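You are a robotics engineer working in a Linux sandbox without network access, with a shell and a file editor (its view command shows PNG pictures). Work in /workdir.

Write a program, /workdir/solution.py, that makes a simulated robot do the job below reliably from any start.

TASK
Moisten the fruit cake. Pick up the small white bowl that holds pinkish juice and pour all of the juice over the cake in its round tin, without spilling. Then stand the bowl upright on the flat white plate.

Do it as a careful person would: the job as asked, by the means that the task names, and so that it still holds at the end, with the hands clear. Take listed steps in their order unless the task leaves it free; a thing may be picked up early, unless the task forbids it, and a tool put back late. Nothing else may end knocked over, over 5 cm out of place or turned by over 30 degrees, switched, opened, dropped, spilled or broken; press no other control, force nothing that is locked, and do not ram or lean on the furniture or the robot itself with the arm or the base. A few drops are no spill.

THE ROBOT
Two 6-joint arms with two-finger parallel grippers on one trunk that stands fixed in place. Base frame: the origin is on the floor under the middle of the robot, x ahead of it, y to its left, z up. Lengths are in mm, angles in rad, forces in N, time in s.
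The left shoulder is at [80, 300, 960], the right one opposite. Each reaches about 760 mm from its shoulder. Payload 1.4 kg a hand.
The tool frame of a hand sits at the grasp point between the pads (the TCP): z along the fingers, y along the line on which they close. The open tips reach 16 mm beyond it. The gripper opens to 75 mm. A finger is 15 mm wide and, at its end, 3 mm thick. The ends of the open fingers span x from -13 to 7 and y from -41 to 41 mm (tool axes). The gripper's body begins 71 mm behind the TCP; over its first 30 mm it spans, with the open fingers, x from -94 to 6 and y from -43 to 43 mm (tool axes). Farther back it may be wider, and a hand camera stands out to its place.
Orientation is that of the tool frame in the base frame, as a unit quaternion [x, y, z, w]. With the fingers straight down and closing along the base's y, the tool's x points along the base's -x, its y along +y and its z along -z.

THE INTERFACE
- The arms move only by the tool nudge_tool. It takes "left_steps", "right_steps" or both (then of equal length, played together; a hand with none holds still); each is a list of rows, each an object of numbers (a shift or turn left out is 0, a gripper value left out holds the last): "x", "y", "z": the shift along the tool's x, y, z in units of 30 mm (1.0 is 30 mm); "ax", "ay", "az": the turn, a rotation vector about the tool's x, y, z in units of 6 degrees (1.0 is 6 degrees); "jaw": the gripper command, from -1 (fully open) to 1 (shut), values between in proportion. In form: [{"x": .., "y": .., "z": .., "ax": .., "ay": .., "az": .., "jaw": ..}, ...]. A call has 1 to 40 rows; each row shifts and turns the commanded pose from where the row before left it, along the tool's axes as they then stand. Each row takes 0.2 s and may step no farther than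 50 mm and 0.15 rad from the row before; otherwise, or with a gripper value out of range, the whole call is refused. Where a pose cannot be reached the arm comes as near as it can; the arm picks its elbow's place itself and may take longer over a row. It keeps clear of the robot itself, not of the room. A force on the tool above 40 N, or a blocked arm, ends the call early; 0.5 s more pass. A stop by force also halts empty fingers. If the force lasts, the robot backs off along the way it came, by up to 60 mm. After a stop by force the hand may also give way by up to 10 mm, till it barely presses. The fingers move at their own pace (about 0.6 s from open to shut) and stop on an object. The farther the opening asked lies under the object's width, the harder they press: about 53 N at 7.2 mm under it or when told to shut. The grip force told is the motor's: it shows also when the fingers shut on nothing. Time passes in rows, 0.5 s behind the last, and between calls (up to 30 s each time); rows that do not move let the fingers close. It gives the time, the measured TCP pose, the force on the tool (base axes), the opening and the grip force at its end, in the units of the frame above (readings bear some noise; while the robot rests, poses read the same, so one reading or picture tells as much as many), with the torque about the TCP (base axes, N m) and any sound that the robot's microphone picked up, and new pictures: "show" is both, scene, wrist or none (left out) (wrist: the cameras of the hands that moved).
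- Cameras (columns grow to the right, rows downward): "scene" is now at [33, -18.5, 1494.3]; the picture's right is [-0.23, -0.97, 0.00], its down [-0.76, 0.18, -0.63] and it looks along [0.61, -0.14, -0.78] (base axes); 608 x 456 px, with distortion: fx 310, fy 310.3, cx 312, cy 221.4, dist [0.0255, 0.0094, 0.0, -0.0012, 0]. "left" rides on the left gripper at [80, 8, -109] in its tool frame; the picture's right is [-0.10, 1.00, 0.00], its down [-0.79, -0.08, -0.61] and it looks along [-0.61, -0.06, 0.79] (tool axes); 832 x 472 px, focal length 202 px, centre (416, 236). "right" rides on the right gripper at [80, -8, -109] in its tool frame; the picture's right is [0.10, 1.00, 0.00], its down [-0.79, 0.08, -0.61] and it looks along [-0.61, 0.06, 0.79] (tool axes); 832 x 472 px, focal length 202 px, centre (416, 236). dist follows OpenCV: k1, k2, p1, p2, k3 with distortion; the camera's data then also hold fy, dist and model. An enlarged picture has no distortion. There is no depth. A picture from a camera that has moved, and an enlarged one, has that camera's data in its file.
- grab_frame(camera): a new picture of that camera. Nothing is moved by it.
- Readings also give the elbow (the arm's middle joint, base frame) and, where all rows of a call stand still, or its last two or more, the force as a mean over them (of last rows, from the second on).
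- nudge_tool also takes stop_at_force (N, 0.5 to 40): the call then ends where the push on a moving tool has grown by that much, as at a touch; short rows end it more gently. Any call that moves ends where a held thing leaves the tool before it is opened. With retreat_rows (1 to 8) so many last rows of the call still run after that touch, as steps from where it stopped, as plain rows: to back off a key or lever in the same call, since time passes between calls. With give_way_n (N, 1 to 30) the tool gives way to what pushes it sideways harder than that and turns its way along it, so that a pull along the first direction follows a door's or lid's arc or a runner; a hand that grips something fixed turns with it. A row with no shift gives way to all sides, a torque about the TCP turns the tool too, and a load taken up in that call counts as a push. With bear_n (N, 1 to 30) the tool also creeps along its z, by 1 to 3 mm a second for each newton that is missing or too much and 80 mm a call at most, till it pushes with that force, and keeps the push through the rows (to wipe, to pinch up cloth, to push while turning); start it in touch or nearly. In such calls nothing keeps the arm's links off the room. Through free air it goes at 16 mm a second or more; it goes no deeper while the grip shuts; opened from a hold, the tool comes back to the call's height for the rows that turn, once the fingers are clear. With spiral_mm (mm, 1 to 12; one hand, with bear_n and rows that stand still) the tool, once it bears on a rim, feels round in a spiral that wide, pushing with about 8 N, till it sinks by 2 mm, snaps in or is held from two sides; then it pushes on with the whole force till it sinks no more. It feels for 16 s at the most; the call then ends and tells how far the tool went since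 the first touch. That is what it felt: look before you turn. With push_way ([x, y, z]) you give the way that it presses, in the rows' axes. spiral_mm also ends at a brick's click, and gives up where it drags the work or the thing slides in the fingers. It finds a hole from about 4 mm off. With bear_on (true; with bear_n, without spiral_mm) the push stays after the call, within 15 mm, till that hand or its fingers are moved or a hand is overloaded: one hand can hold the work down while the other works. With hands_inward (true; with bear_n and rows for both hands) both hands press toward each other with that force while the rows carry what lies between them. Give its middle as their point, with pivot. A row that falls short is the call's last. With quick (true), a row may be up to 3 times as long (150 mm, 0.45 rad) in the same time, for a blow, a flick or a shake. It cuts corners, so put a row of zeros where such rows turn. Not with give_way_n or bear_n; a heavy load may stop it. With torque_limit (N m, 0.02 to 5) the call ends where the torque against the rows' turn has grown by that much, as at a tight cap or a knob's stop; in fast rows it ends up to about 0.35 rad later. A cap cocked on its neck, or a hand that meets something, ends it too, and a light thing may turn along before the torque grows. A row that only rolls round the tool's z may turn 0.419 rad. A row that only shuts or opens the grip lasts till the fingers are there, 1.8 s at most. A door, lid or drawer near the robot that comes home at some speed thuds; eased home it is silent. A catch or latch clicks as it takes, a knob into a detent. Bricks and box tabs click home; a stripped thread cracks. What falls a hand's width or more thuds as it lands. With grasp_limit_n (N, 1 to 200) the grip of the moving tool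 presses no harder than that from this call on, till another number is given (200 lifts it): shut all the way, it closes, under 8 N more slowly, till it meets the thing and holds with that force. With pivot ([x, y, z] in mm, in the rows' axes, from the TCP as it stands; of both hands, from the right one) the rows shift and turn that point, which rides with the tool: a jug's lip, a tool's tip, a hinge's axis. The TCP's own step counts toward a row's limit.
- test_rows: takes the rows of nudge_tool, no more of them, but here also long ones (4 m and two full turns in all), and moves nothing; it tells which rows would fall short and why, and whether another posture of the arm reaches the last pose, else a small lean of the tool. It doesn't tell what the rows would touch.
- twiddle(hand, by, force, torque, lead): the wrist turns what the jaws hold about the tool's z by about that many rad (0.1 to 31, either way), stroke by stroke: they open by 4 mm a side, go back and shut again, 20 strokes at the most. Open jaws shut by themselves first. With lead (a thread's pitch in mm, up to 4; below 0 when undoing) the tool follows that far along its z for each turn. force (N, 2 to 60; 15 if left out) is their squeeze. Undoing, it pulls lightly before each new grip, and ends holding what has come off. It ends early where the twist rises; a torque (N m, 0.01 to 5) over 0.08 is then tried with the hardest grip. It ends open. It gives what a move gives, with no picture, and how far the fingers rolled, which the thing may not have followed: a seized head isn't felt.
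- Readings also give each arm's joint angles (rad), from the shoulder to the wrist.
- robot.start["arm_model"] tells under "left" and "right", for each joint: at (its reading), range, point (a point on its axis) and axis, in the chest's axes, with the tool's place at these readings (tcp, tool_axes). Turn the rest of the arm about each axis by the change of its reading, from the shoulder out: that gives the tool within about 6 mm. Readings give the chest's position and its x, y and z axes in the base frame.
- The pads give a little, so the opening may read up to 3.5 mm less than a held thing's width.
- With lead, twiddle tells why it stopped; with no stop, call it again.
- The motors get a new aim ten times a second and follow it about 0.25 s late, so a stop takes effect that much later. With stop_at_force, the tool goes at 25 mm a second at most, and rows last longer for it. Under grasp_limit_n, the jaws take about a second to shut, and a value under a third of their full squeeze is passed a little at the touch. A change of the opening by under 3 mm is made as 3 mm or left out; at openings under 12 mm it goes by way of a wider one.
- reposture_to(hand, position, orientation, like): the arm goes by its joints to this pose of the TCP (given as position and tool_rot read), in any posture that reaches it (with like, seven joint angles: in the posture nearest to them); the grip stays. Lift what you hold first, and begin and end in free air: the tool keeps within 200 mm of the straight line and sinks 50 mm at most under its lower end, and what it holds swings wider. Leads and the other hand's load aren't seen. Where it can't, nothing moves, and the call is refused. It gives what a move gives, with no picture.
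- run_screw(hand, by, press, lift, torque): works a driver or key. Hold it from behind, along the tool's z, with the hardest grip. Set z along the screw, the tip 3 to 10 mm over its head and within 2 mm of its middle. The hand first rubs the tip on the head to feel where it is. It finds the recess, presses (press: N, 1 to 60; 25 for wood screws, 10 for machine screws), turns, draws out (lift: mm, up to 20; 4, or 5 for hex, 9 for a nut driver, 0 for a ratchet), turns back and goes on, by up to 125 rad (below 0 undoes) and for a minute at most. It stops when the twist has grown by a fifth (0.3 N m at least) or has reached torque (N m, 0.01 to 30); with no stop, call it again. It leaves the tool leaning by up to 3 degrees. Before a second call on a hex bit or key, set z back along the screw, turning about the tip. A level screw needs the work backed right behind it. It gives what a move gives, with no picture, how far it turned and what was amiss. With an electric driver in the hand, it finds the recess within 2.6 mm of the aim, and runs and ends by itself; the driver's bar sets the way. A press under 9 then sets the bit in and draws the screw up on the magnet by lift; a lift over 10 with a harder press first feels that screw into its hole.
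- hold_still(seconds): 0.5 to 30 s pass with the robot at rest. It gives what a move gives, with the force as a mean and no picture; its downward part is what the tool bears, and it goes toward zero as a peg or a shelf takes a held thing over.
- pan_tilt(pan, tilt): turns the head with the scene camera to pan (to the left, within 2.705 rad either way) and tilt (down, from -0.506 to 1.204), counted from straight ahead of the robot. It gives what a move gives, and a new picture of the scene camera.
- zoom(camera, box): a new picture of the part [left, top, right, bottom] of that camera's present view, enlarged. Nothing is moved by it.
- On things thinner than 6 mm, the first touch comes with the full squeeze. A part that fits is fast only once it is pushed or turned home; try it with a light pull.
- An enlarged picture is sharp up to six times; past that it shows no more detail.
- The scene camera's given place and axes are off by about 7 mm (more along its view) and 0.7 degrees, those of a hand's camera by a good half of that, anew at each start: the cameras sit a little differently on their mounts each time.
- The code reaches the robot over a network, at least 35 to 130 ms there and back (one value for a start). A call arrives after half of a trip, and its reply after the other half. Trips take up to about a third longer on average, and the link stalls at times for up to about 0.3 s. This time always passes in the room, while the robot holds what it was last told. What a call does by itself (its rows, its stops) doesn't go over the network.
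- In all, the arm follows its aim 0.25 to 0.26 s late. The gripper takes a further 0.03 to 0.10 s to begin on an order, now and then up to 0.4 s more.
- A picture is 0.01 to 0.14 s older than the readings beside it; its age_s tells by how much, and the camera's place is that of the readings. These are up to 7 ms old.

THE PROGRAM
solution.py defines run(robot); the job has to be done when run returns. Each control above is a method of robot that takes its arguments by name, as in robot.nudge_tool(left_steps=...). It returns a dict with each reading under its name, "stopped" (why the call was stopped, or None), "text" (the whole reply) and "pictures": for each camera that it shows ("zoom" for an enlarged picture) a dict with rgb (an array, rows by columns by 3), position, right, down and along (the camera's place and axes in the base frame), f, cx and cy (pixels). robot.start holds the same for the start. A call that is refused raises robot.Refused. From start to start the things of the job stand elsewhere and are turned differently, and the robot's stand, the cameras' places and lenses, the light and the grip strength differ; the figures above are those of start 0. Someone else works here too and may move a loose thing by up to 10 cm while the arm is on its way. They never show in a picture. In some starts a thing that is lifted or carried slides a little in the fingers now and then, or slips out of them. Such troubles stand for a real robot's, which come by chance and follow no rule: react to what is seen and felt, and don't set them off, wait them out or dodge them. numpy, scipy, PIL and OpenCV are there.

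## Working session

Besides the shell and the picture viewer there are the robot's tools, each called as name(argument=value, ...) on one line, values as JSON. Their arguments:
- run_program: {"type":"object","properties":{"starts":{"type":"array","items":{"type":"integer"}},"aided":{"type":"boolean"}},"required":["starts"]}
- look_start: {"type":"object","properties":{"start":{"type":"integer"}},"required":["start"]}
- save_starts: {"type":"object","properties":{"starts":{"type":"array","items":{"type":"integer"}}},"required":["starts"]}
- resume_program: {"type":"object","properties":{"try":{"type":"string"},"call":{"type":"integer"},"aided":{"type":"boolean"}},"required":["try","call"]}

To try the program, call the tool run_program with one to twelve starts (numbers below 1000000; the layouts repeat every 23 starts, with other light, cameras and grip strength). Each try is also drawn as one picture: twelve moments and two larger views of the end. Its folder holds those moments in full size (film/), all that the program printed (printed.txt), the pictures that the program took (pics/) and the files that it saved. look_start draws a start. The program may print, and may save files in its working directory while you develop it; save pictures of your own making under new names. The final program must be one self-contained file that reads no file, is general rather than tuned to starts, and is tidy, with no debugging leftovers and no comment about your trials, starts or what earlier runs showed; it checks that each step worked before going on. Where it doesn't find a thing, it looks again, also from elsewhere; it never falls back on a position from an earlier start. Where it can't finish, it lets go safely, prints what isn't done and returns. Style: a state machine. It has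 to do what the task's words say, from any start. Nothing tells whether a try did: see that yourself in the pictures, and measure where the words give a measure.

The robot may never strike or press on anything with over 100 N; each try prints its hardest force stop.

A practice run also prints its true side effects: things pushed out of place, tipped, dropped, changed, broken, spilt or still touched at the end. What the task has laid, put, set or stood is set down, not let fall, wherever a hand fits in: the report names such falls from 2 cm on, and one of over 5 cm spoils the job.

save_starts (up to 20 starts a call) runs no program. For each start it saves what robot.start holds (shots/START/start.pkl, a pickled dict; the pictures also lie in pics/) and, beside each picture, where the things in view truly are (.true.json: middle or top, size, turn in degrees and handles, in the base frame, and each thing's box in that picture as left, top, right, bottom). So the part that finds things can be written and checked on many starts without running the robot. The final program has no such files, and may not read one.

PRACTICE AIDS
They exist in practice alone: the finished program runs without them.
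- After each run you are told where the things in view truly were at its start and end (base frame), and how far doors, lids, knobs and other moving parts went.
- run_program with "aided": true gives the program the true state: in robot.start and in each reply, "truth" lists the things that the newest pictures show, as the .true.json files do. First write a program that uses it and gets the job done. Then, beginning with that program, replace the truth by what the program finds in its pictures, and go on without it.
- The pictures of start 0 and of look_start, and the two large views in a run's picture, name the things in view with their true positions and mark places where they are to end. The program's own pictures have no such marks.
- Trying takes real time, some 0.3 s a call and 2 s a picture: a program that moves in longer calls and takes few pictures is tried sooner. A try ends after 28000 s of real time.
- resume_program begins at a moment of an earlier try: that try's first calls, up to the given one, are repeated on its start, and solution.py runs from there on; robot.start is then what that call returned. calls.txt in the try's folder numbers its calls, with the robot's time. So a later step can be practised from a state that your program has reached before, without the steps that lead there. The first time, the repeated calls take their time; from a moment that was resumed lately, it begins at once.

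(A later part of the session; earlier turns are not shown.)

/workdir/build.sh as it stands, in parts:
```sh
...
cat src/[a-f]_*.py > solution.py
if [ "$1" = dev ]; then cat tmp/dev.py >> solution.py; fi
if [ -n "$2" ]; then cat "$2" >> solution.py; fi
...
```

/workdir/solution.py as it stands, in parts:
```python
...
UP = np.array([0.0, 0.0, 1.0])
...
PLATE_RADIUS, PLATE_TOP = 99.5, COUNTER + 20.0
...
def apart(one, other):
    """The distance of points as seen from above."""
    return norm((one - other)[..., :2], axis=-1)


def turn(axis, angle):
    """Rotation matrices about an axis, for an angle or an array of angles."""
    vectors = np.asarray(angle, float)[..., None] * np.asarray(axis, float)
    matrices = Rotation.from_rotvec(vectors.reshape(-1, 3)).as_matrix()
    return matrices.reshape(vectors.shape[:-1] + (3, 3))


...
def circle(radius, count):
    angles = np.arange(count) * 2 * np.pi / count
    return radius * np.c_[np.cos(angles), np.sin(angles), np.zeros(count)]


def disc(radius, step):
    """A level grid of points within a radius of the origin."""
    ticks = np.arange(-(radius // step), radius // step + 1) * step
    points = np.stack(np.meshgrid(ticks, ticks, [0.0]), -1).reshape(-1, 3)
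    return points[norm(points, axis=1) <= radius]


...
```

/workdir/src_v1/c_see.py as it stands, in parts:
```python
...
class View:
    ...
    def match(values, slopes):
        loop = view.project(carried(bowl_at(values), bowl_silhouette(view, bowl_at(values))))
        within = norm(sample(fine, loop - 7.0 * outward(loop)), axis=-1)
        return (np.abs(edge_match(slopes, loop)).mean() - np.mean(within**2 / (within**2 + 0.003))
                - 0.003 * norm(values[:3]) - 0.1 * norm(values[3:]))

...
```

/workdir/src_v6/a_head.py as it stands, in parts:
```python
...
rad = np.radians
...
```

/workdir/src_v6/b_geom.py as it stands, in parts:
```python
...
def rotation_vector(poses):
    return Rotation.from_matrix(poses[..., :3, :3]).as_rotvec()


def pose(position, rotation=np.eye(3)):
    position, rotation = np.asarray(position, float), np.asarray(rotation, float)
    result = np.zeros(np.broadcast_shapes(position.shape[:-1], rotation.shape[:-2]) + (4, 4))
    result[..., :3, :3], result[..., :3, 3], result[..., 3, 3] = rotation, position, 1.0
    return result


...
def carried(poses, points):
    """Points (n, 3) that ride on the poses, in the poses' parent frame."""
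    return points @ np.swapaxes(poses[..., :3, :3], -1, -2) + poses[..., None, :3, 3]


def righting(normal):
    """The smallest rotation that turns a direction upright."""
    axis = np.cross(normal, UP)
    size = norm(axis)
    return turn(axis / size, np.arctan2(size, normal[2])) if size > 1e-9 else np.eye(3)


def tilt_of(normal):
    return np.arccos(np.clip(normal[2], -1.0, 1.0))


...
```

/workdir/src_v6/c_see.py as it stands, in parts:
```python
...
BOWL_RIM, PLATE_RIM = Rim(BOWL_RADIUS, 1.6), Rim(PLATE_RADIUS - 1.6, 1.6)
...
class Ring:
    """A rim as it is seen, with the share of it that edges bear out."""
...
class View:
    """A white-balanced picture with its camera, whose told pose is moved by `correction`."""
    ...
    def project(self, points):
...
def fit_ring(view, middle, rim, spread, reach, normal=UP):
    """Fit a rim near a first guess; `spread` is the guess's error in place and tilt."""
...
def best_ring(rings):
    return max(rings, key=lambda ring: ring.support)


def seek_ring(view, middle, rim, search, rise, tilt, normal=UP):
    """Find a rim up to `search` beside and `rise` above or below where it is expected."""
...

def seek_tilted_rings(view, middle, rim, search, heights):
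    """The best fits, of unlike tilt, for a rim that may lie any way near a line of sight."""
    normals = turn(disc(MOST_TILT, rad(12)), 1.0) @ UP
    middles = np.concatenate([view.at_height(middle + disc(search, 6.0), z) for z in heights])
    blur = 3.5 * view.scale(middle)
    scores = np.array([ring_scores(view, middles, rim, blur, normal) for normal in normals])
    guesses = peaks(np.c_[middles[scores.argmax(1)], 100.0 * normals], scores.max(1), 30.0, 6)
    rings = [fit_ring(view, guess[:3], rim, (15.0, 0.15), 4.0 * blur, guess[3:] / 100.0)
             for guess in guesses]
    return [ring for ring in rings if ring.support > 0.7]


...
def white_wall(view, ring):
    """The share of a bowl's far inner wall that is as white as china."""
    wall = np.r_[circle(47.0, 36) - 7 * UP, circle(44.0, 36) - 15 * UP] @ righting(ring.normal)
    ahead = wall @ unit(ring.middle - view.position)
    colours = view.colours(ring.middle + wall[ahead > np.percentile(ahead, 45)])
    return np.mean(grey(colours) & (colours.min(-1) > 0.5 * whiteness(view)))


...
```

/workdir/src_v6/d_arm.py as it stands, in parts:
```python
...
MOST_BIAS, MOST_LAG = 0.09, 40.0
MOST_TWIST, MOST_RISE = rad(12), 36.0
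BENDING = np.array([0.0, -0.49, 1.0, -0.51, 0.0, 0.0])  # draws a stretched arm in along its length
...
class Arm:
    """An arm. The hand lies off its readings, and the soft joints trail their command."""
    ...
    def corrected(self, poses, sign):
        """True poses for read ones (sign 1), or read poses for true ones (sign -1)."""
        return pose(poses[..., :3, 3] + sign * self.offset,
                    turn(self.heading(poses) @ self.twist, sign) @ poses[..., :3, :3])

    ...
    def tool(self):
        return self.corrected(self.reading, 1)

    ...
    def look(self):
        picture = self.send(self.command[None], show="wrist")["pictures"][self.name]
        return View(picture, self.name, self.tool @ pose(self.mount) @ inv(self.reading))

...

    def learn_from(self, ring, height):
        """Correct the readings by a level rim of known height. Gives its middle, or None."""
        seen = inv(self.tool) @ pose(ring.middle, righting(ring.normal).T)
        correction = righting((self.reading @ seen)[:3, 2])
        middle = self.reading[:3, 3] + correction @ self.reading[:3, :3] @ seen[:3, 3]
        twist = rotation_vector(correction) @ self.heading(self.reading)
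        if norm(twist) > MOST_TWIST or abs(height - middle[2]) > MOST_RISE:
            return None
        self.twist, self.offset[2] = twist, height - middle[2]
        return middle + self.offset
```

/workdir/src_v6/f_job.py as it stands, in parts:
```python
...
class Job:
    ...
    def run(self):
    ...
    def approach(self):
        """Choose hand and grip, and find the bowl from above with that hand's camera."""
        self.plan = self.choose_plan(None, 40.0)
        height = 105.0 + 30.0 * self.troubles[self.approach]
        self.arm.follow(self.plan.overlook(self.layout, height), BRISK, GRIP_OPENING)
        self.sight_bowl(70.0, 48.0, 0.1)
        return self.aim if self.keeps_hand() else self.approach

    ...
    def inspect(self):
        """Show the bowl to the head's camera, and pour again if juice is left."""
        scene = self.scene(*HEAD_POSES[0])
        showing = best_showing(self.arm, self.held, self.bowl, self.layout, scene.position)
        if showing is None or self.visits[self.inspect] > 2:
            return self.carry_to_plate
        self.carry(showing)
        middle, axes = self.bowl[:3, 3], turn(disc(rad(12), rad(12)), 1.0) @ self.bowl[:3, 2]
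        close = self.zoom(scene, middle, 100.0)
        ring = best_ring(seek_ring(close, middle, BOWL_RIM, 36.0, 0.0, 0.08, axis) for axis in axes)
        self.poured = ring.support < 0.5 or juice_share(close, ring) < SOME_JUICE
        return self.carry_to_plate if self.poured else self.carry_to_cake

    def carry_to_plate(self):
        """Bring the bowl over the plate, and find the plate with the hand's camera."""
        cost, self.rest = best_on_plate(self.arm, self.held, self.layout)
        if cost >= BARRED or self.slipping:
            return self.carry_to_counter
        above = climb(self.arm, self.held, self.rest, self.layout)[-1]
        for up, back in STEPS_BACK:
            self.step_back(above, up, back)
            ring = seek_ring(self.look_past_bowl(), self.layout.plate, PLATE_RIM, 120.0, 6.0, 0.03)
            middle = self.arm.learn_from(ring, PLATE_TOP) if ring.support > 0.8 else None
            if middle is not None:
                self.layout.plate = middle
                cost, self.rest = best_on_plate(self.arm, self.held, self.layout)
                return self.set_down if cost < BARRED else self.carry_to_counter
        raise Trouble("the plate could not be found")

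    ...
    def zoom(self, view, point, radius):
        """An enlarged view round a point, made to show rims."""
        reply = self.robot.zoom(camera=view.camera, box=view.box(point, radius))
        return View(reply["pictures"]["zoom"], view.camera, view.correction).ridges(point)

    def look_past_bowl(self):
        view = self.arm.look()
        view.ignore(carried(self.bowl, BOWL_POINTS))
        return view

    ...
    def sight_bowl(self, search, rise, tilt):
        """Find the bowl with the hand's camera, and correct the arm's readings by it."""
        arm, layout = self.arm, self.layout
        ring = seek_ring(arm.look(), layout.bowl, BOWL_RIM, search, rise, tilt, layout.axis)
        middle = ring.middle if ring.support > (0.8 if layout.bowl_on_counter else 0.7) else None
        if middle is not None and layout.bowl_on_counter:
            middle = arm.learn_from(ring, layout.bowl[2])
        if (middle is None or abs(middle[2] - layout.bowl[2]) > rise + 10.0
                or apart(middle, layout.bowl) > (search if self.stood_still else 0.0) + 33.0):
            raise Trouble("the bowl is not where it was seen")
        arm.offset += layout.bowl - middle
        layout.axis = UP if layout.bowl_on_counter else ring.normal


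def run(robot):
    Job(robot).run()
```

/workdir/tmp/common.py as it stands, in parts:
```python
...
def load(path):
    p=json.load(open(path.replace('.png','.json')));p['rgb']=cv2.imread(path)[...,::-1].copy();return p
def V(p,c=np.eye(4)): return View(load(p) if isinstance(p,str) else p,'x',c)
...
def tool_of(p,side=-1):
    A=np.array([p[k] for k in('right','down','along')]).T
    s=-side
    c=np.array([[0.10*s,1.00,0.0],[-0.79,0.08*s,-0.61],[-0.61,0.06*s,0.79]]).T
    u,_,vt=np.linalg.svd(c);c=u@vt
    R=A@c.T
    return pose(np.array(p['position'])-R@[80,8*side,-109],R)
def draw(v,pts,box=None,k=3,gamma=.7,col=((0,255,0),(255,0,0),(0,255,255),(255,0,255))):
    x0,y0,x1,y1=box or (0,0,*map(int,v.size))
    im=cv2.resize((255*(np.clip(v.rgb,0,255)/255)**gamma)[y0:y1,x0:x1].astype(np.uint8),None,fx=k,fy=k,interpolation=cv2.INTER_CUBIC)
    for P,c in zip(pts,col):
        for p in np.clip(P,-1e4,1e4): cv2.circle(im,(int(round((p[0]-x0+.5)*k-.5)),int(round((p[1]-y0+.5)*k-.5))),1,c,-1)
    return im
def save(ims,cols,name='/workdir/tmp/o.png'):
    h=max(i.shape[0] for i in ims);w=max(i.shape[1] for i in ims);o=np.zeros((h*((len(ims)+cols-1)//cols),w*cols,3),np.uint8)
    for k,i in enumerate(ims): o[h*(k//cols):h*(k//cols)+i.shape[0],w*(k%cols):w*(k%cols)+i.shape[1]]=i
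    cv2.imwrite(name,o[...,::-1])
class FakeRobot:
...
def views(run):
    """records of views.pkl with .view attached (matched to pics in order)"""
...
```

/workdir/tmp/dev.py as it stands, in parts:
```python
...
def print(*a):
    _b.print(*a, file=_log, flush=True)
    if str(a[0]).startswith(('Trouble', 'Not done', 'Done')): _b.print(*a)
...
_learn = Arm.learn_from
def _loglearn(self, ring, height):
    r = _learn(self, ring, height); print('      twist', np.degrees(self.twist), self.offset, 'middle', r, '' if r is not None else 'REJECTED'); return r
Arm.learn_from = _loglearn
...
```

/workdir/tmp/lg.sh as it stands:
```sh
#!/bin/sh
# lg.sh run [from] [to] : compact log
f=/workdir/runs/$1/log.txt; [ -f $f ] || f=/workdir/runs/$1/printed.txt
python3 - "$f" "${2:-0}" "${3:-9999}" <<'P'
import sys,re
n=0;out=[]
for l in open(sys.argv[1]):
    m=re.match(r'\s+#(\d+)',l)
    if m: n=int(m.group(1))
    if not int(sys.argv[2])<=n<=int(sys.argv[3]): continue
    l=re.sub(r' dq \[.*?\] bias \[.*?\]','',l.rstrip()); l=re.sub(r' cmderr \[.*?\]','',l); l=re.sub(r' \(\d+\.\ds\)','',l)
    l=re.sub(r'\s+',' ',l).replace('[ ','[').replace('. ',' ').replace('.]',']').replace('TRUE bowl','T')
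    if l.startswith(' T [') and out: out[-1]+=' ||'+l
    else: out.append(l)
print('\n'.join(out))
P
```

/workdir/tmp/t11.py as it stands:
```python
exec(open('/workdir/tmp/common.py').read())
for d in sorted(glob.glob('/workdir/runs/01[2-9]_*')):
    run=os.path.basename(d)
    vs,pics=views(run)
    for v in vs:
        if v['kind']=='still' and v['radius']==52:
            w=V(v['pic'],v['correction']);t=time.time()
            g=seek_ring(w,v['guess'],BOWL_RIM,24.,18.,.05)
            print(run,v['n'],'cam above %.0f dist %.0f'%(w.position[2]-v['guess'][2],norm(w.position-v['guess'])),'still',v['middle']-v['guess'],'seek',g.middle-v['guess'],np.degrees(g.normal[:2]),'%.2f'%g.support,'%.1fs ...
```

```bash
cd /workdir && sh tmp/lg.sh 029_start1007 | cut -c1-200
```

```text
 T [493 9 925] tilt 0
 TRUE cake tin [396 -273 937]
 TRUE side plate [396 228 910]
== survey
 #1 l 4r t=1.4 at [327.2 300.9 1053.8] spare 91 w 75.0 F 2
 #2 l 14r t=4.8 at [269.9 560.6 1159.5] spare 188 w 75.0 F 5
 #3 l 1r t=5.5 at [269.7 560.8 1159.4] spare 188 w 75.0 F 3
 mount_error: [-3.2 0.5 1.1]
 #4 r 6r t=7.4 at [249.6 -470.6 1055.4] spare 100 w 75.0 F 2
 #5 r 14r t=10.8 at [270 -561.5 1161.2] spare 186 w 75.0 F 3
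 #6 r 1r t=11.5 at [270 -561.5 1161.1] spare 186 w 75.0 F 3
 mount_error: [-2.1 3.7 2.8]
 #7 pan_tilt {'pan': 0.0, 'tilt': 0.85} t=12.8
 seek_ring: R118 [398 -270.1 960.4] off [-6 1.9 -14.6] tilt [0.6 -0.6] sup 0.97
 find_plate: [386.3 232.3 920 ]
 #8 zoom {'camera': 'scene', 'box': [263, 198, 351, 264]} t=None
 seek_ring: R52 [490.4 14.6 937.7] off [11.6 -0.6 -14.5] tilt [0.7 -0.4] sup 1.00
 juice_share: 0.375 wall 1.00
== approach
 best_plan: right finger 1 lean 46 tip 0 yaw 280 pours True cost 0.62
 #9 r 18r t=20.5 at [442.3 -71.7 1042.4] spare 116 w 44.1 F 9
 #10 r 1r t=21.3 at [442.3 -71.4 1042.6] spare 115 w 44.1 F 6
 seek_ring: R52 [492.3 18.2 966.8] off [9.8 3.8 19.3] tilt [-1.8 -2.3] sup 0.98
 twist [-1.1 2.7 0 ] [0 0 -14.2] middle [489.9 14.9 947.5]
 best_plan: right finger 1 lean 46 tip 0 yaw 275 pours True cost 0.63
== aim
 #11 r 9r t=24.9 at [453.7 -49.3 1023.9] spare 142 w 44.1 F 2
 #12 r 4r t=26.2 at [455 -48.7 1015.6] spare 143 w 44.1 F 1
 #13 r 1r t=27.0 at [455 -48.7 1015.5] spare 144 w 44.1 F 2
 seek_ring: R52 [481.9 14.3 948.5] off [-0.6 -0 1 ] tilt [-0.1 0.1] sup 1.00
 twist [-1 2.7 0 ] [-7.4 -0.6 -15.3] middle [481.8 14.4 947.5]
 best_plan: right finger 1 lean 46 tip 0 yaw 275 pours True cost 0.63
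== take
 #14 r 12r t=30.7 at [486.8 -31.9 935.4] spare 157 w 44.1 F 2
 #15 r 6r t=34.9 at [486.8 -32.3 933.2] spare 159 w 5.9 F 3 || T [494 10 925] tilt 1
 #16 r 6r t=36.7 at [486.6 -32.1 933.1] spare 159 w 5.3 F 1
== lift
 #17 r 16r t=40.5 at [487.9 -31.7 963.9] spare 145 w 5.3 F 3 || T [495 10 954] tilt 1 | est [484.2 14.9 952.8] tilt 1
 #18 r 9r t=42.8 at [487.5 -32.2 1046.4] spare 97 w 4.9 F 4 || T [497 11 1033] tilt 2 | est [483.9 14.4 1035.3] tilt 1
== carry_to_cake
 #19 r 27r t=48.8 at [442 -353.4 1056 ] spare 76 w 4.9 F 4 || T [429 -305 1046] tilt 2 | est [419.2 -312.6 1039.2] tilt 4
 #20 r 7r t=50.8 at [438.8 -350 1049.2] spare 76 w 4.9 F 6 || T [424 -302 1042] tilt 2 | est [414.8 -309.1 1034.5] tilt 1
 #21 r 1r t=51.6 at [438.8 -350 1049.2] spare 76 w 4.9 F 5 || T [424 -302 1042] tilt 2 | est [414.8 -309.1 1034.5] tilt 1
 still_there: True R118 off [3 -1.9 -1.6] flat [1.9 -4.8 0 ] sup 0.57
== pour
 #22 r 2r t=52.8 at [439.2 -350 1049.9] spare 76 w 4.9 F 2 || T [425 -301 1043] tilt 2 | est [415.2 -309 1035.4] tilt 1
 #23 r 32r t=59.8 at [418.9 -317.3 1087.5] spare 160 w 4.9 F 3 || T [418 -302 1044] tilt 51 | est [408.8 -302.1 1041.3] tilt 53
 #24 r 32r t=66.8 at [386.9 -251.9 1109.7] spare 265 w 4.6 F 2 || T [416 -272 1070] tilt 98 | est [397.5 -270 1064.7] tilt 99
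 #25 hold_still {'seconds': 2.5} t=69.8 || T [416 -272 1070] tilt 98 | est [397.5 -270 1064.7] tilt 99
 #26 r 26r t=75.7 at [440.2 -350 1051.6] spare 73 w 4.6 F 1 || T [428 -299 1044] tilt 6 | est [415.8 -308.4 1035.3] tilt 1
== inspect
 #27 pan_tilt {'pan': 0.0, 'tilt': 0.85} t=76.8 || T [428 -299 1044] tilt 6 | est [415.8 -308.4 1035.3] tilt 1
 best_showing: [415.3 -308.1 1070.3] tilt 20
 #28 r 8r t=79.0 at [440.9 -350.3 1078.6] spare 102 w 4.6 F 2 || T [435 -307 1056] tilt 19 | est [422 -313.2 1049.3] tilt 19
 #29 zoom {'camera': 'scene', 'box': [384, 180, 492, 261]} t=None || T [435 -307 1056] tilt 19 | est [422 -313.2 1049.3] tilt 19
 seek_ring: R52 [432.6 -303.5 1064.8] off [16.6 5 -6.3] tilt [-17.5 6.6] sup 0.85
 seek_ring: R52 [432.6 -303.6 1064.8] off [16.6 5 -6.2] tilt [-17.5 6.8] sup 0.85
 seek_ring: R52 [432.5 -303.5 1064.9] off [16.5 5.1 -6.1] tilt [-17.5 6.6] sup 0.85
 seek_ring: R52 [432.6 -303.5 1064.7] off [16.6 5 -6.3] tilt [-17.5 6.6] sup 0.84
 seek_ring: R52 [432.5 -303.5 1064.9] off [16.5 5.1 -6.2] tilt [-17.4 6.6] sup 0.85
 juice_share: 0.000 wall 0.82
== carry_to_plate
 #30 r 23r t=86.7 at [372.2 107.1 1048.4] spare 73 w 4.2 F 2 || T [356 142 1035] tilt 8 | est [337.1 140.8 1033.4] tilt 1
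 #31 r 1r t=87.5 at [372.2 107.2 1048.2] spare 74 w 4.2 F 5 || T [356 142 1035] tilt 8 | est [336.4 141.5 1030.1] tilt 1
 seek_ring: R98 [382.9 236.2 921.6] off [-3.4 3.8 1.6] tilt [-0.1 -1 ] sup 1.00
 twist [-1.5 3.6 0 ] [-6.7 -0.8 -14.5] middle [382.6 233.9 920 ]
== set_down
 #32 r 9r t=90.4 at [405 176.2 1051.8] spare 24 w 3.8 F 9 || T [395 216 1037] tilt 12 | est [372 213.4 1034.1] tilt 0
 #33 r 8r t=92.6 at [409.8 185.1 990.1] spare 42 w 3.8 F 13 || T [399 224 974] tilt 10 | est [375.9 222.9 969.8] tilt 2
 #34 r 4r t=94.0 at [410 186.6 992.4] spare 44 w 3.8 F 4 || T [401 226 976] tilt 11 | est [376.9 225.1 972.1] tilt 1
 #35 r 4r t=95.4 at [410.2 188.6 999.4] spare 44 w 3.8 F 8 || T [401 228 983] tilt 12 | est [377.5 227.5 979.4] tilt 0
 #36 r 1r t=96.1 at [410.2 188.6 999.3] spare 44 w 3.8 F 5 || T [401 229 983] tilt 12 | est [377.5 227.5 979.3] tilt 0
 still_there: True R98 off [0.5 0.7 2.8] flat [2.5 4.9 0 ] sup 1.00
 #37 r 7r t=98.3 at [410.2 189.5 974 ] spare 57 w 3.8 F 8 || T [401 230 959] tilt 12 | est [377.7 228.6 953.9] tilt 0
 #38 r 2r t=99.3 at [410.5 189.2 973 ] spare 57 w 3.8 F 4 || T [401 230 958] tilt 13 | est [377.9 228.3 953 ] tilt 0
 #39 r 4r t=100.6 at [409.9 188.3 965.2] spare 61 w 3.8 F 6 || T [400 229 950] tilt 12 | est [377.4 227.4 945.2] tilt 0
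 #40 r 2r t=101.6 at [410 188.7 963.6] spare 62 w 3.8 F 8 || T [401 229 948] tilt 13 | est [377.5 227.8 943.6] tilt 1
 #41 r 2r t=102.6 at [410.8 188.8 962 ] spare 62 w 3.8 F 4 || T [401 230 947] tilt 13 | est [378.3 227.9 941.9] tilt 1
 #42 r 2r t=103.6 at [410.3 188.6 957.9] spare 65 w 3.8 F 1 || T [401 229 943] tilt 13 | est [377.8 227.7 937.8] tilt 1
 #43 r 2r t=104.5 at [410.5 188.8 954.9] spare 66 w 3.8 F 6 || T [401 230 940] tilt 13 | est [378.1 228 934.9] tilt 1
 #44 r 2r t=105.5 at [409.6 188.3 950.8] spare 68 w 3.8 F 4 || T [401 229 936] tilt 13 | est [377.2 227.5 930.8] tilt 1
 #45 r 2r t=106.5 at [410.4 189.5 951 ] spare 69 w 3.8 F 2 || T [402 230 937] tilt 13 | est [378.1 228.8 931 ] tilt 1
 #46 r 2r t=107.5 at [410.8 190.6 949.4] spare 71 w 3.8 F 6 || T [403 231 935] tilt 14 | est [378.5 230 929.7] tilt 2
 #47 r 2r t=108.5 at [412.1 191.7 949.1] spare 72 w 3.8 F 4 || T [404 233 935] tilt 15 | est [380 231.3 929.5] tilt 2
== let_go
 #48 r 6r t=110.6 at [412.8 192.8 949.3] spare 73 w 43.9 F 2 || T [409 240 931] tilt 0
 #49 r 13r t=113.8 at [403.2 179.4 1028.1] spare 61 w 43.9 F 3
== survey
 #50 r 6r t=115.6 at [393.7 168.4 1048.9] spare 59 w 43.9 F 3
 #51 r 26r t=121.4 at [263.8 -563.2 1149.3] spare 184 w 74.9 F 3
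 #52 pan_tilt {'pan': 0.0, 'tilt': 0.85} t=122.4
 seek_ring: R118 [398 -270.2 960.3] off [-6 1.8 -14.7] tilt [0.5 -0.5] sup 0.97
 find_plate: [386.6 232.4 920 ]
 #53 zoom {'camera': 'scene', 'box': [179, 222, 276, 295]} t=None
 seek_ring: R52 [404.6 245.3 947.1] off [25.1 14.8 -6.4] tilt [1.8 -0.5] sup 1.00
 juice_share: 0.000 wall 1.00
Done: the juice is on the cake and the bowl stands on the plate.
```

```bash
cd /workdir && cat > tmp/t9.py <<'E'
exec(open('/workdir/tmp/common.py').read())
arm=Arm(FakeRobot(0),'right',-1.0)
for n in ['088','090','092','099','103','105']:
    p=load(f'runs/028_start1008/pics/{n}_right.png')
    arm.reading=tool_of(p); arm.twist=rad(np.array([-0.8,6.3,0])); arm.offset=np.array([13.5,-16.9,-34.]); arm.mount=np.array([-1.6,2,-2.3])
    v=View(p,'right',arm.tool@pose(arm.mount)@inv(arm.reading))
    ring=seek_ring(v,np.array([400.5,185.4,920]),PLATE_RIM,120.,6.,.03)
    seen = inv(arm.tool) @ pose(ring.middle, righting(ring.normal).T)
    c = righting((arm.reading @ seen)[:3, 2])
    m = arm.reading[:3, 3] + c @ arm.reading[:3, :3] @ seen[:3, 3]
    print(n,'support %.2f'%ring.support,'twist',np.degrees(norm(rotation_vector(c))).round(1),'rise',(920-m[2]).round(1))
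E
python3 tmp/t9.py
python3 - <<'E'
import glob,re,numpy as np
rows=[]
for f in glob.glob('/workdir/runs/*/log.txt'):
    st=f.split('start')[1].split('/')[0]
    if int(f.split('/')[3][:3])<15: continue
    z=[];t=[];rej=0
    for l in open(f):
        m=re.match(r'\s+twist \[(.*?)\] \[(.*?)\]',l)
        if m:
            t.append(np.linalg.norm(np.array(m.group(1).split(),float))); z.append(float(m.group(2).split()[2])); rej+='REJECTED' in l
    if z: rows.append((min(z),max(z),max(t),rej,f.split('/')[3]))
rows.sort()
print(len(rows))
for r in rows[:14]: print(r)
print(np.percentile([r[0] for r in rows],[0,5,25,50,75,100]), max(r[1] for r in rows), np.percentile([r[2] for r in rows],[50,75,95,100]), [r for r in rows if r[3]])
E
```

```text
088 support 1.00 twist 7.5 rise -36.4
090 support 1.00 twist 7.5 rise -36.7
092 support 1.00 twist 7.3 rise -36.6
099 support 1.00 twist 7.5 rise -36.4
103 support 1.00 twist 7.6 rise -36.5
105 support 1.00 twist 7.5 rise -36.0
42
(-35.6, -25.5, np.float64(7.100704190430692), 0, '029_start1008')
(-34.6, -25.2, np.float64(6.987131027825369), 0, '027_start295')
(-29.7, -22.6, np.float64(6.912307863514182), 0, '025_start257')
(-27.7, -21.2, np.float64(6.815423684555495), 0, '024_start234')
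(-21.9, -12.3, np.float64(4.601086828130936), 0, '026_start253')
(-20.4, -11.6, np.float64(8.052949770115296), 0, '029_start1010')
(-19.4, -12.3, np.float64(4.804164859785725), 0, '025_start253')
(-17.6, -14.8, np.float64(4.90917508345343), 0, '027_start298')
(-16.3, -11.3, np.float64(3.753664875824692), 0, '024_start237')
(-15.7, -11.0, np.float64(4.060788100849391), 0, '027_start297')
(-15.6, -13.3, np.float64(2.912043955712207), 0, '024_start230')
(-15.3, -14.2, np.float64(3.9), 0, '029_start1007')
(-15.3, -11.9, np.float64(3.5227829907617076), 0, '023_start198')
(-15.3, -10.6, np.float64(3.5114099732158874), 0, '027_start290')
[-35.6   -29.6   -15.525 -13.35   -2.7     5.9  ] 13.0 [3.66328648 4.75339535 6.98338987 8.05294977] []
```

```bash
cd /workdir && cat > tmp/t10.py <<'E'
exec(open('/workdir/tmp/common.py').read())
from multiprocessing import Pool
MOST_TWIST,MOST_RISE=rad(15),60.
def case(run):
    cv2.setNumThreads(1)
    try: vs,pics=views(run)
    except Exception as e: return []
    first=[v for v in vs if v['kind']=='ring' and v['camera']!='scene' and v['args'][0]==70.0]
    if not first: return []
    v=first[0]; side=1 if v['camera']=='left' else -1
    mount=[m['found'] for m in vs if m['kind']=='mount' and m['camera']==v['camera']][0]
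    p=load(v['pic']); R=tool_of(p,side)
    arm=Arm(FakeRobot(0),v['camera'],float(side)); arm.reading=R; arm.mount=np.zeros(3) if mount is None else mount
    bowl=v['guess']
    m=arm.learn_from(Ring(v['middle'],v['normal'],1),bowl[2])
    if m is None: return []
    arm.offset+=bowl-m; T=arm.tool
    rng=np.random.default_rng(int(run.split('start')[1])); out=[]
    for tw,dz in ((10,-48),(-8,35),(12,-55)):
        a=rng.uniform(-.6,.6)
        arm.twist=rad(tw)*np.array([np.sin(a),np.cos(a),0]); arm.offset=np.r_[rng.uniform(-20,20,2),dz]
        R2=arm.corrected(T,-1); D=R2@inv(R)
        p2=dict(p); p2['position']=carried(D,np.array([p['position']]))[0]
        for k in('right','down','along'): p2[k]=D[:3,:3]@p[k]
        res=[]
        for args in ((70.,48.,.1),(70.,66.,.12),(80.,72.,.15)):
            b=Arm(FakeRobot(0),v['camera'],float(side)); b.reading=R2; b.mount=arm.mount
            view=View(p2,'x',b.tool@pose(b.mount)@inv(b.reading))
            t=time.process_time(); ring=seek_ring(view,bowl,BOWL_RIM,*args); t=time.process_time()-t
            m=b.learn_from(ring,bowl[2]) if ring.support>.8 else None
            if m is None: res.append(('miss',t)); continue
            b.offset+=bowl-m
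            err=norm((b.tool-T)[:3,3]); rot=np.degrees(norm(rotation_vector(inv(T)@b.tool)))
            res.append(('ok' if err<8 and rot<3 else 'WRONG %.0f %.1f'%(err,rot),t))
        out.append((run,tw,res,(ring.middle-bowl)))
    return out
if __name__=='__main__':
    runs=[os.path.basename(d) for d in sorted(glob.glob('runs/02[3-9]_start*')) if os.path.exists(d+'/views.pkl')]
    with Pool(os.cpu_count()) as P: rows=sum(P.map(case,runs),[])
    for tw in (10,-8,12):
        r=[x for x in rows if x[1]==tw]
        print(tw,[Counter(x[2][k][0] for x in r) for k in range(3)],[round(np.mean([x[2][k][1] for x in r]),1) for k in range(3)], np.percentile([x[3] for x in r],[5,50,95],axis=0).T.round())
E
nproc; time python3 tmp/t10.py
```

```text
2
10 [Counter({'ok': 36, 'miss': 6}), Counter({'ok': 37, 'miss': 5}), Counter({'ok': 38, 'miss': 4})] [np.float64(1.1), np.float64(1.4), np.float64(1.4)] [[ -6.  13.  33.]
 [-13.   6.  30.]
 [ 60.  64.  74.]]
-8 [Counter({'ok': 34, 'miss': 7, 'WRONG 31 12.4': 1}), Counter({'ok': 40, 'WRONG 106 10.8': 1, 'WRONG 31 12.4': 1}), Counter({'ok': 40, 'WRONG 109 10.8': 1, 'WRONG 31 12.4': 1})] [np.float64(1.2), np.float64(1.3), np.float64(1.3)] [[-27. -10.   8.]
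 [-27.  -6.  13.]
 [-53. -47. -42.]]
12 [Counter({'ok': 29, 'miss': 13}), Counter({'ok': 38, 'miss': 4}), Counter({'ok': 39, 'miss': 3})] [np.float64(1.1), np.float64(1.3), np.float64(1.4)] [[ -4.  21.  32.]
 [-13.  10.  28.]
 [ 65.  76.  85.]]
real	4m50.541s
user	7m57.952s
sys	0m30.162s
```

```bash
cd /workdir && sed -e 's/for args in ((70.,48.,.1),(70.,66.,.12),(80.,72.,.15)):/for args in ((70.,66.,.12),):/' -e "s/res.append(('miss',t))/res.append(('miss sup %.2f tilt %.1f'%(ring.support,np.degrees(tilt_of(ring.normal))),t))/" -e '/for tw in (10,-8,12):$/,$d' tmp/t10.py > tmp/t11.py && cat >> tmp/t11.py <<'E'
    for x in rows:
        if x[2][0][0]!='ok': print(x)
E
time python3 tmp/t11.py
```

```text
('024_start230', 10, [('miss sup 0.75 tilt 6.6', 1.438406873)], array([  3.4, -10.2,  55.6]))
('024_start230', -8, [('WRONG 106 10.8', 1.2532899110000013)], array([ 62.8, -24.4,  60.4]))
('024_start230', 12, [('miss sup 0.56 tilt 1.8', 1.4559972880000007)], array([ 48.7,  -2.3, -52. ]))
('024_start233', -8, [('WRONG 31 12.4', 1.4074682290000002)], array([ -9.4, -13.9, -25.9]))
('024_start238', 10, [('miss sup 0.65 tilt 4.8', 1.4123662439999976)], array([42.2, 13.6, 60.6]))
('025_start238', 10, [('miss sup 0.66 tilt 6.5', 1.3091210340000003)], array([46.5, 17.9, 58.5]))
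('025_start257', 10, [('miss sup 0.63 tilt 2.2', 1.4170524669999978)], array([38.9, 26.5, 58.3]))
('025_start263', 12, [('miss sup 0.64 tilt 3.1', 1.3686328749999959)], array([-27.4,  35.1, -26.1]))
('027_start278', 12, [('miss sup 0.49 tilt 5.9', 1.3712490769999945)], array([39.1, 22.9, 51.8]))
('027_start295', 12, [('miss sup 0.66 tilt 2.3', 1.226592961999998)], array([ 14. ,  35.4, -48.9]))
('029_start1008', 10, [('miss sup 0.68 tilt 3.3', 1.306692771999991)], array([18.4, 45.9, 63.3]))
real	1m34.501s
user	2m36.182s
sys	0m8.844s
```

```bash
cd /workdir && python3 - <<'E'
import re
def sub(f,a,b):
    s=open(f).read(); assert s.count(a)==1,(f,a,s.count(a)); open(f,'w').write(s.replace(a,b))
sub('src/c_see.py','''def seek_tilted_rings(view''','''def seek_leaning_ring(view, middle, rim, search, rise, tilt, normal):
    """As seek_ring. Until a rim is plainly found, axes that lean off the expected are tried."""
    ring = seek_ring(view, middle, rim, search, rise, tilt, normal)
    for axis in turn(circle(2.0 * tilt, 4), 1.0) @ normal:
        if ring.support < 0.95:
            ring = best_ring([ring, seek_ring(view, middle, rim, search, rise, tilt, axis)])
    return ring


def seek_tilted_rings(view''')
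sub('src/d_arm.py','MOST_TWIST, MOST_RISE = rad(12), 36.0','MOST_TWIST, MOST_RISE = rad(15), 60.0')
sub('src/d_arm.py','''    def learn_from(self, ring, height):
        """Correct the readings by a level rim of known height. Gives its middle, or None."""
''','''    def learn_from(self, ring, expected, leeway):
        """Correct the readings by a level rim of known height. Gives its middle, or None."""
''')
sub('src/d_arm.py','''        if norm(twist) > MOST_TWIST or abs(height - middle[2]) > MOST_RISE:
            return None
        self.twist, self.offset[2] = twist, height - middle[2]
''','''        if (norm(twist) > MOST_TWIST or abs(expected[2] - middle[2]) > MOST_RISE
                or apart(middle + self.offset, expected) > leeway):
            return None
        self.twist, self.offset[2] = twist, expected[2] - middle[2]
''')
sub('src/f_job.py','self.sight_bowl(70.0, 48.0, 0.1)','self.sight_bowl(70.0, 66.0, 0.1)')
sub('src/f_job.py','''        middle, axes = self.bowl[:3, 3], turn(disc(rad(12), rad(12)), 1.0) @ self.bowl[:3, 2]
        close = self.zoom(scene, middle, 100.0)
        ring = best_ring(seek_ring(close, middle, BOWL_RIM, 36.0, 0.0, 0.08, axis) for axis in axes)
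''','''        middle, axis = self.bowl[:3, 3], self.bowl[:3, 2]
        close = self.zoom(scene, middle, 100.0)
        ring = seek_leaning_ring(close, middle, BOWL_RIM, 36.0, 0.0, 0.1, axis)
''')
sub('src/f_job.py','''            ring = seek_ring(self.look_past_bowl(), self.layout.plate, PLATE_RIM, 120.0, 6.0, 0.03)
            middle = self.arm.learn_from(ring, PLATE_TOP) if ring.support > 0.8 else None
''','''            former = self.layout.plate
            ring = seek_leaning_ring(self.look_past_bowl(), former, PLATE_RIM, 120.0, 6.0, 0.03, UP)
            middle = self.arm.learn_from(ring, former, 150.0) if ring.support > 0.8 else None
''')
sub('src/f_job.py','''        ring = seek_ring(arm.look(), layout.bowl, BOWL_RIM, search, rise, tilt, layout.axis)
''','''        ring = seek_leaning_ring(arm.look(), layout.bowl, BOWL_RIM, search, rise, tilt, layout.axis)
        leeway = 33.0 + (search if self.stood_still else 0.0)
''')
sub('src/f_job.py','middle = arm.learn_from(ring, layout.bowl[2])','middle = arm.learn_from(ring, layout.bowl, leeway)')
sub('src/f_job.py','''                or apart(middle, layout.bowl) > (search if self.stood_still else 0.0) + 33.0):''','''                or apart(middle, layout.bowl) > leeway):''')
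sub('tmp/dev.py','''def _loglearn(self, ring, height):
    r = _learn(self, ring, height);''','''def _loglearn(self, *a):
    r = _learn(self, *a);''')
s=open('tmp/t11.py').read()
s=s.replace("arm.learn_from(Ring(v['middle'],v['normal'],1),bowl[2])","arm.learn_from(Ring(v['middle'],v['normal'],1),bowl,33.)").replace("b.learn_from(ring,bowl[2])","b.learn_from(ring,bowl,50.)").replace("((70.,66.,.12),)","((70.,66.,.1,UP),)").replace("ring=seek_ring(","ring=seek_leaning_ring(")
s+="    print(len(rows), np.mean([x[2][0][1] for x in rows]))\n"
open('tmp/t11.py','w').write(s)
E
./build.sh && awk 'length>100' solution.py; time python3 tmp/t11.py
```

```text
1378 solution.py
('024_start230', 10, [('miss sup 0.78 tilt 17.0', 7.4394612559999995)], array([ 6.9, -4.9, 54.6]))
('024_start230', -8, [('miss sup 0.99 tilt 2.8', 1.3732031790000008)], array([ 62.8, -24.4,  60.3]))
('024_start230', 12, [('miss sup 0.75 tilt 11.7', 7.489921987999999)], array([18.7, 22. , 73.6]))
('024_start233', -8, [('WRONG 31 12.4', 7.738714398999999)], array([ -9.5, -13.9, -25.9]))
126 1.6629355232301593
real	2m0.952s
user	3m27.411s
sys	0m11.814s
```

```bash
cd /workdir && grep -n -A3 "best_plan" runs/024_start230/log.txt | head -12 | cut -c1-200; grep -n -A6 "best_plan" runs/024_start233/log.txt | head -22 | cut -c1-200; python3 - <<'E'
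exec(open('/workdir/tmp/common.py').read())
ims=[]
for run in ('024_start230','024_start233'):
    vs,pics=views(run)
    v=[v for v in vs if v['kind']=='ring' and v['camera']!='scene' and v['args'][0]==70.0][0]
    w=V(v['pic'],v['correction'])
    P=w.project(v['middle']+circle(v['radius'],120)@righting(v['normal']))
    ims.append(draw(w,[P],None,k=1)); print(v['middle'],v['guess'],w.position)
save(ims,1)
E
```

```text
21:      best_plan: right finger -1 lean 54 tip 0 yaw 135 pours True cost 0.61 (1.1s)
22-    #9 r 18r t=21.5 at [ 441.8  -86.6 1043.5] cmderr [-2.1 -1.7  2.7] dq [-0.1 -0.8  0.4  0.1  0.1  0.5] bias [0. 0. 0. 0. 0. 0.] spare 114 w 44.0 F 3  
23-    #10 r  1r t=22.3 at [ 441.8  -86.5 1043.4] cmderr [-2.1 -1.6  2.6] dq [-0.1 -0.8  0.4  0.1  0.1  0.5] bias [0. 0. 0. 0. 0. 0.] spare 114 w 44.0 F 4  
24-      seek_ring: R52 [ 554.4 -100.3  989. ] off [18.1 -1.  41.5] tilt [ 5.7 -1.3] sup 0.70 (1.8s)
--
37:      best_plan: right finger -1 lean 54 tip 0 yaw 145 pours True cost 0.61 (1.2s)
38-    #15 r 18r t=39.6 at [ 371.2  -48.3 1072.1] cmderr [ 0.4 -0.9  1.3] dq [-0.2 -0.2 -0.1  0.   0.1  0.3] bias [0. 0. 0. 0. 0. 0.] spare 117 w 44.0 F 5  
39-    #16 r  1r t=40.4 at [ 371.   -48.1 1072. ] cmderr [ 0.2 -0.7  1.2] dq [-0.2 -0.2  0.1 -0.1  0.2  0.2] bias [0. 0. 0. 0. 0. 0.] spare 118 w 44.0 F 4  
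40-      seek_ring: R52 [482.2 -10.  965.9] off [ 5.9 29.3 18.4] tilt [-2.  -1.3] sup 0.99 (1.2s)
--
42:      best_plan: right finger -1 lean 50 tip 0 yaw 150 pours True cost 0.64 (0.3s)
43-== aim
21:      best_plan: right finger 1 lean 40 tip 0 yaw 245 pours True cost 0.77 (0.7s)
22-    #9 r 18r t=21.5 at [ 378.1  -55.1 1040.2] cmderr [-0.2 -2.8 -0.6] dq [-0.4 -0.7  1.1 -0.8  0.2 -0.5] bias [0. 0. 0. 0. 0. 0.] spare 138 w 44.0 F 8  
23-    #10 r  1r t=22.3 at [ 378.1  -55.1 1040.1] cmderr [-0.2 -2.8 -0.7] dq [-0.4 -0.7  1.1 -0.8  0.2 -0.5] bias [0. 0. 0. 0. 0. 0.] spare 138 w 44.0 F 5  
24-      seek_ring: R52 [464.1 -14.4 942. ] off [ 3.9 -7.2 -5.5] tilt [ 1.8 -0.6] sup 0.84 (1.7s)
25-Trouble in approach: the bowl is not where it was seen
26-== recover
27-== survey
--
37:      best_plan: right finger -1 lean 46 tip 0 yaw 140 pours True cost 0.65 (1.0s)
38-    #15 r 20r t=39.7 at [ 354.8   -6.8 1071.9] cmderr [ 0.4 -0.7  1.1] dq [-0.3 -0.2 -0.1  0.1  0.5  0.3] bias [0. 0. 0. 0. 0. 0.] spare 96 w 44.0 F 5  
39-    #16 r  1r t=40.4 at [ 354.8   -6.8 1072. ] cmderr [ 0.4 -0.7  1.2] dq [-0.3 -0.2 -0.1  0.1  0.5  0.3] bias [0. 0. 0. 0. 0. 0.] spare 96 w 44.0 F 4  
40-      seek_ring: R52 [459.4 -12.6 939.8] off [-0.8 -5.4 -7.7] tilt [ 3.2 -0.2] sup 1.00 (1.3s)
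41-      twist [-2.5 -2.1  0. ] [0.  0.  1.5] middle [466.7 -13.1 947.5] 
42:      best_plan: right finger -1 lean 46 tip 0 yaw 140 pours True cost 0.63 (0.4s)
43-== aim
44-    #17 r 10r t=44.8 at [ 391.9    6.  1021.8] cmderr [-0.9  0.4  6.3] dq [ 0.3 -0.4 -0.7  0.7 -0.4  0.3] bias [0. 0. 0. 0. 0. 0.] spare 135 w 44.0 F 2  
45-    #18 r  1r t=45.5 at [ 391.9    5.9 1021.8] cmderr [-0.9  0.3  6.3] dq [ 0.2 -0.4 -0.7  0.7 -0.4  0.3] bias [0. 0. 0. 0. 0. 0.] spare 135 w 44.0 F 2  
46-      seek_ring: R52 [461.2  -7.3 946.2] off [ 1.  -0.1 -1.3] tilt [0.3 0.1] sup 1.00 (0.4s)
47-      twist [-2.6 -2.4  0. ] [-6.5  5.9  2.5] middle [461.5  -7.2 947.5] 
48:      best_plan: right finger -1 lean 46 tip 0 yaw 140 pours True cost 0.63 (0.3s)
49-== take
50-    #19 r 12r t=49.4 at [423.6  24.2 942.2] cmderr [-0.9  1.4  6.7] dq [ 0.4 -0.6 -0.5  0.6 -0.6  0.3] bias [0. 0. 0. 0. 0. 0.] spare 151 w 44.0 F 2  
[ 554.4 -100.3  989. ] [536.4 -99.2 947.5] [ 348.1 -168.2 1077.7]
[464.1 -14.4 942. ] [460.2  -7.2 947.5] [ 249.7  -21.  1073.1]
```

View /workdir/tmp/o.png

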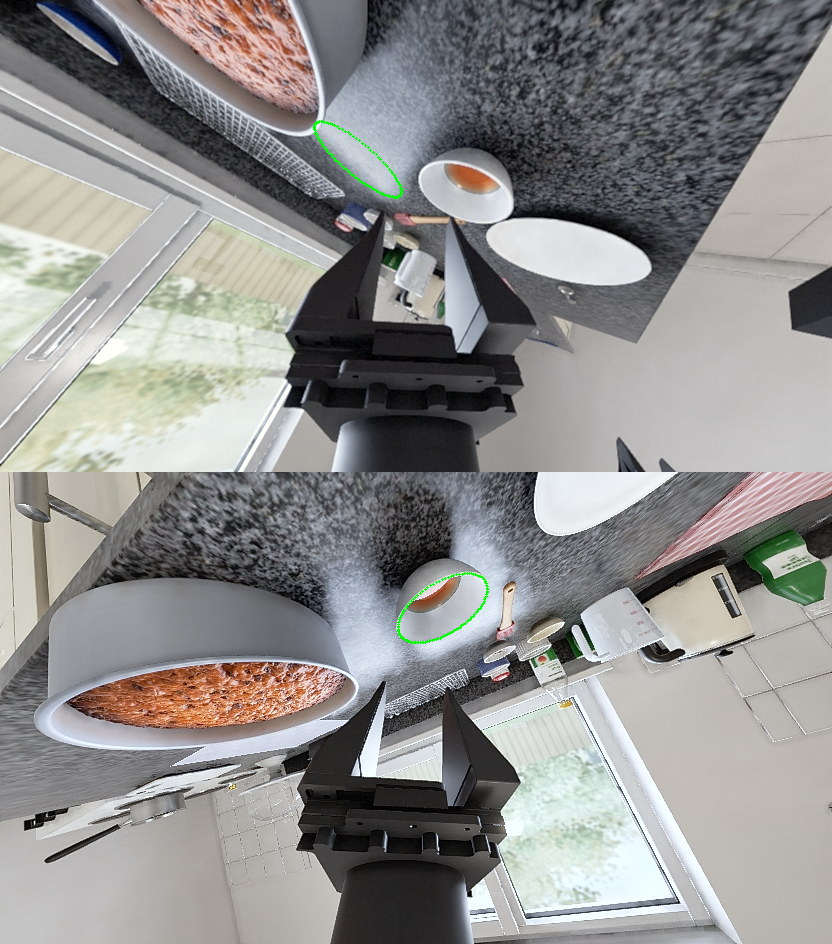

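```bash
cd /workdir && cat > tmp/t12.py <<'E'
exec(open('/workdir/tmp/common.py').read())
from multiprocessing import Pool
def case(run):
    cv2.setNumThreads(1)
    try: vs,pics=views(run)
    except Exception as e: return []
    out=[]; rng=np.random.default_rng(int(run.split('start')[1]))
    for search,args in ((70.,(70.,66.,.1)),(24.,(24.,18.,.05))):
        c=[v for v in vs if v['kind']=='ring' and v['camera']!='scene' and v['args'][0]==search]
        if not c or '230' in run: continue
        v=c[0]; view=V(v['pic'],v['correction'])
        true=seek_leaning_ring(view,v['guess'],BOWL_RIM,*args,UP)
        a=rng.uniform(0,6.28); g=v['guess']+100*np.array([np.cos(a),np.sin(a),0])
        f=seek_leaning_ring(view,g,BOWL_RIM,*args,UP)
        out.append((run,search,true.support,white_wall(view,true),f.support,white_wall(view,f),norm(f.middle-true.middle),apart(f.middle,g),np.degrees(tilt_of(f.normal))))
    return out
if __name__=='__main__':
    runs=[os.path.basename(d) for d in sorted(glob.glob('runs/02[3-9]_start*')) if os.path.exists(d+'/views.pkl')]
    with Pool(2) as P: rows=sum(P.map(case,runs),[])
    for s in (70.,24.):
        r=[x for x in rows if x[1]==s]
        print(s,'true sup',np.sort([x[2] for x in r])[:8].round(2).tolist(),'wall',np.sort([x[3] for x in r])[:8].round(2).tolist())
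        for x in sorted([x for x in r if x[6]>15],key=lambda x:-x[4])[:10]: print('  false',x[0],np.round(x[4:],2).tolist())
E
time python3 tmp/t12.py
```

```text
70.0 true sup [0.87, 0.98, 0.98, 0.99, 0.99, 0.99, 0.99, 0.99] wall [1.0, 1.0, 1.0, 1.0, 1.0, 1.0, 1.0, 1.0]
  false 024_start241 [1.0, 0.82, 118.54, 126.33, 1.26]
  false 025_start253 [1.0, 0.78, 117.8, 122.44, 2.09]
  false 026_start253 [1.0, 0.78, 117.35, 121.68, 2.11]
  false 026_start246 [0.97, 1.0, 147.43, 110.8, 2.65]
  false 025_start246 [0.95, 1.0, 147.13, 110.84, 2.7]
  false 024_start233 [0.85, 0.35, 139.2, 26.88, 9.83]
  false 024_start231 [0.84, 0.75, 57.51, 67.28, 3.5]
  false 024_start234 [0.82, 0.02, 185.09, 68.15, 16.57]
  false 027_start278 [0.82, 0.75, 60.06, 63.75, 8.14]
  false 027_start288 [0.82, 0.08, 108.93, 3.06, 18.99]
24.0 true sup [0.92, 0.98, 0.98, 0.98, 0.99, 0.99, 0.99, 0.99] wall [1.0, 1.0, 1.0, 1.0, 1.0, 1.0, 1.0, 1.0]
  false 024_start241 [1.0, 0.65, 115.86, 34.24, 0.66]
  false 025_start246 [1.0, 0.98, 126.67, 62.01, 0.7]
  false 026_start246 [1.0, 1.0, 127.31, 60.9, 0.34]
  false 024_start238 [0.93, 0.08, 79.63, 56.08, 13.66]
  false 027_start298 [0.85, 0.78, 71.19, 31.85, 9.1]
  false 023_start221 [0.82, 0.0, 98.1, 10.39, 7.64]
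  false 027_start290 [0.82, 0.88, 90.53, 18.6, 15.1]
  false 023_start198 [0.8, 0.22, 76.31, 32.04, 6.85]
  false 027_start278 [0.79, 0.52, 117.05, 27.19, 6.61]
  false 027_start295 [0.79, 0.5, 76.0, 33.27, 7.04]
real	4m7.697s
user	7m24.675s
sys	0m20.444s
```

```bash
cd /workdir && python3 - <<'E'
exec(open('/workdir/tmp/common.py').read())
n=0;low=[]
for d in sorted(glob.glob('runs/0[12]*_start*')):
    if not os.path.exists(d+'/views.pkl'): continue
    run=os.path.basename(d)
    try: vs,pics=views(run)
    except Exception as e: continue
    for v in vs:
        if v['kind']=='ring' and v['camera']!='scene' and v['radius']==52 and 'pic' in v and v['args'][0] in (70.,24.):
            w=V(v['pic'],v['correction']); r=fit_ring(w,v['middle'],BOWL_RIM,(1.,.005),2.5,v['normal']); ww=white_wall(w,r); n+=1
            if r.support<.95 or ww<.95: print(run,v['n'],v['args'][0],'sup %.2f wall %.2f tilt %.0f'%(r.support,ww,np.degrees(tilt_of(r.normal))),v['middle']-v['guess'], v['guess'][2].round())
print(n)
E
```

```text
013_start14 24 70.0 sup 0.72 wall 0.60 tilt 7 [  3.9  38.5 -31. ] 948.0
013_start17 10 70.0 sup 0.93 wall 1.00 tilt 3 [  6.9 -21.6  -7.2] 948.0
016_start14 19 24.0 sup 1.00 wall 0.93 tilt 2 [12.5 -7.5 -4. ] 948.0
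016_start14 28 70.0 sup 0.72 wall 0.95 tilt 1 [ 81.6 -46.4  11.5] 948.0
016_start14 38 24.0 sup 0.58 wall 0.00 tilt 3 [-22.9   5.4 -17.6] 948.0
016_start14 46 70.0 sup 0.72 wall 0.65 tilt 5 [-4.6 37.5 -6.6] 948.0
016_start14 54 70.0 sup 0.70 wall 0.68 tilt 1 [-16.6   5.3  28. ] 948.0
016_start37 37 70.0 sup 0.70 wall 0.50 tilt 13 [-15.4  64.8  29.8] 948.0
016_start37 47 24.0 sup 0.54 wall 0.07 tilt 6 [ 29.6  -1.5 -27. ] 948.0
016_start37 55 70.0 sup 0.72 wall 0.45 tilt 8 [-34.3  54.9  71.4] 948.0
016_start37 69 24.0 sup 0.55 wall 0.00 tilt 5 [-8.2  1.7  6.9] 948.0
016_start37 77 70.0 sup 0.76 wall 0.38 tilt 6 [-31.9  61.   55.9] 948.0
017_start37 44 70.0 sup 0.79 wall 1.00 tilt 9 [-13.  -26.9  51. ] 948.0
017_start37 51 70.0 sup 0.76 wall 1.00 tilt 9 [-10.7 -27.   49.8] 948.0
017_start37 58 70.0 sup 0.78 wall 1.00 tilt 9 [-12.8 -27.   51.1] 948.0
020_start106 42 70.0 sup 0.90 wall 1.00 tilt 3 [13.2  0.9 14. ] 948.0
020_start106 45 24.0 sup 0.89 wall 1.00 tilt 0 [ 1.7 -3.8  0.5] 948.0
022_start152 56 24.0 sup 0.93 wall 1.00 tilt 0 [ 1.   0.1 -0.6] 948.0
022_start175 36 70.0 sup 0.72 wall 0.45 tilt 3 [ 26.3  12.6 -23.4] 948.0
024_start230 10 70.0 sup 0.69 wall 1.00 tilt 6 [18.1 -1.  41.5] 948.0
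024_start233 10 70.0 sup 0.83 wall 1.00 tilt 2 [ 3.9 -7.2 -5.5] 948.0
024_start236 52 70.0 sup 0.90 wall 1.00 tilt 1 [-3.6  1.   2.9] 954.0
025_start256 13 24.0 sup 0.93 wall 1.00 tilt 0 [ 1.  -0.6 -1. ] 948.0
026_start246 41 24.0 sup 0.88 wall 1.00 tilt 3 [ 0.7 -0.2  0.4] 954.0
027_start296 55 70.0 sup 0.82 wall 1.00 tilt 6 [-7.8 10.3  9.5] 948.0
027_start296 135 70.0 sup 0.83 wall 1.00 tilt 1 [0.1 0.3 4.8] 948.0
322
```

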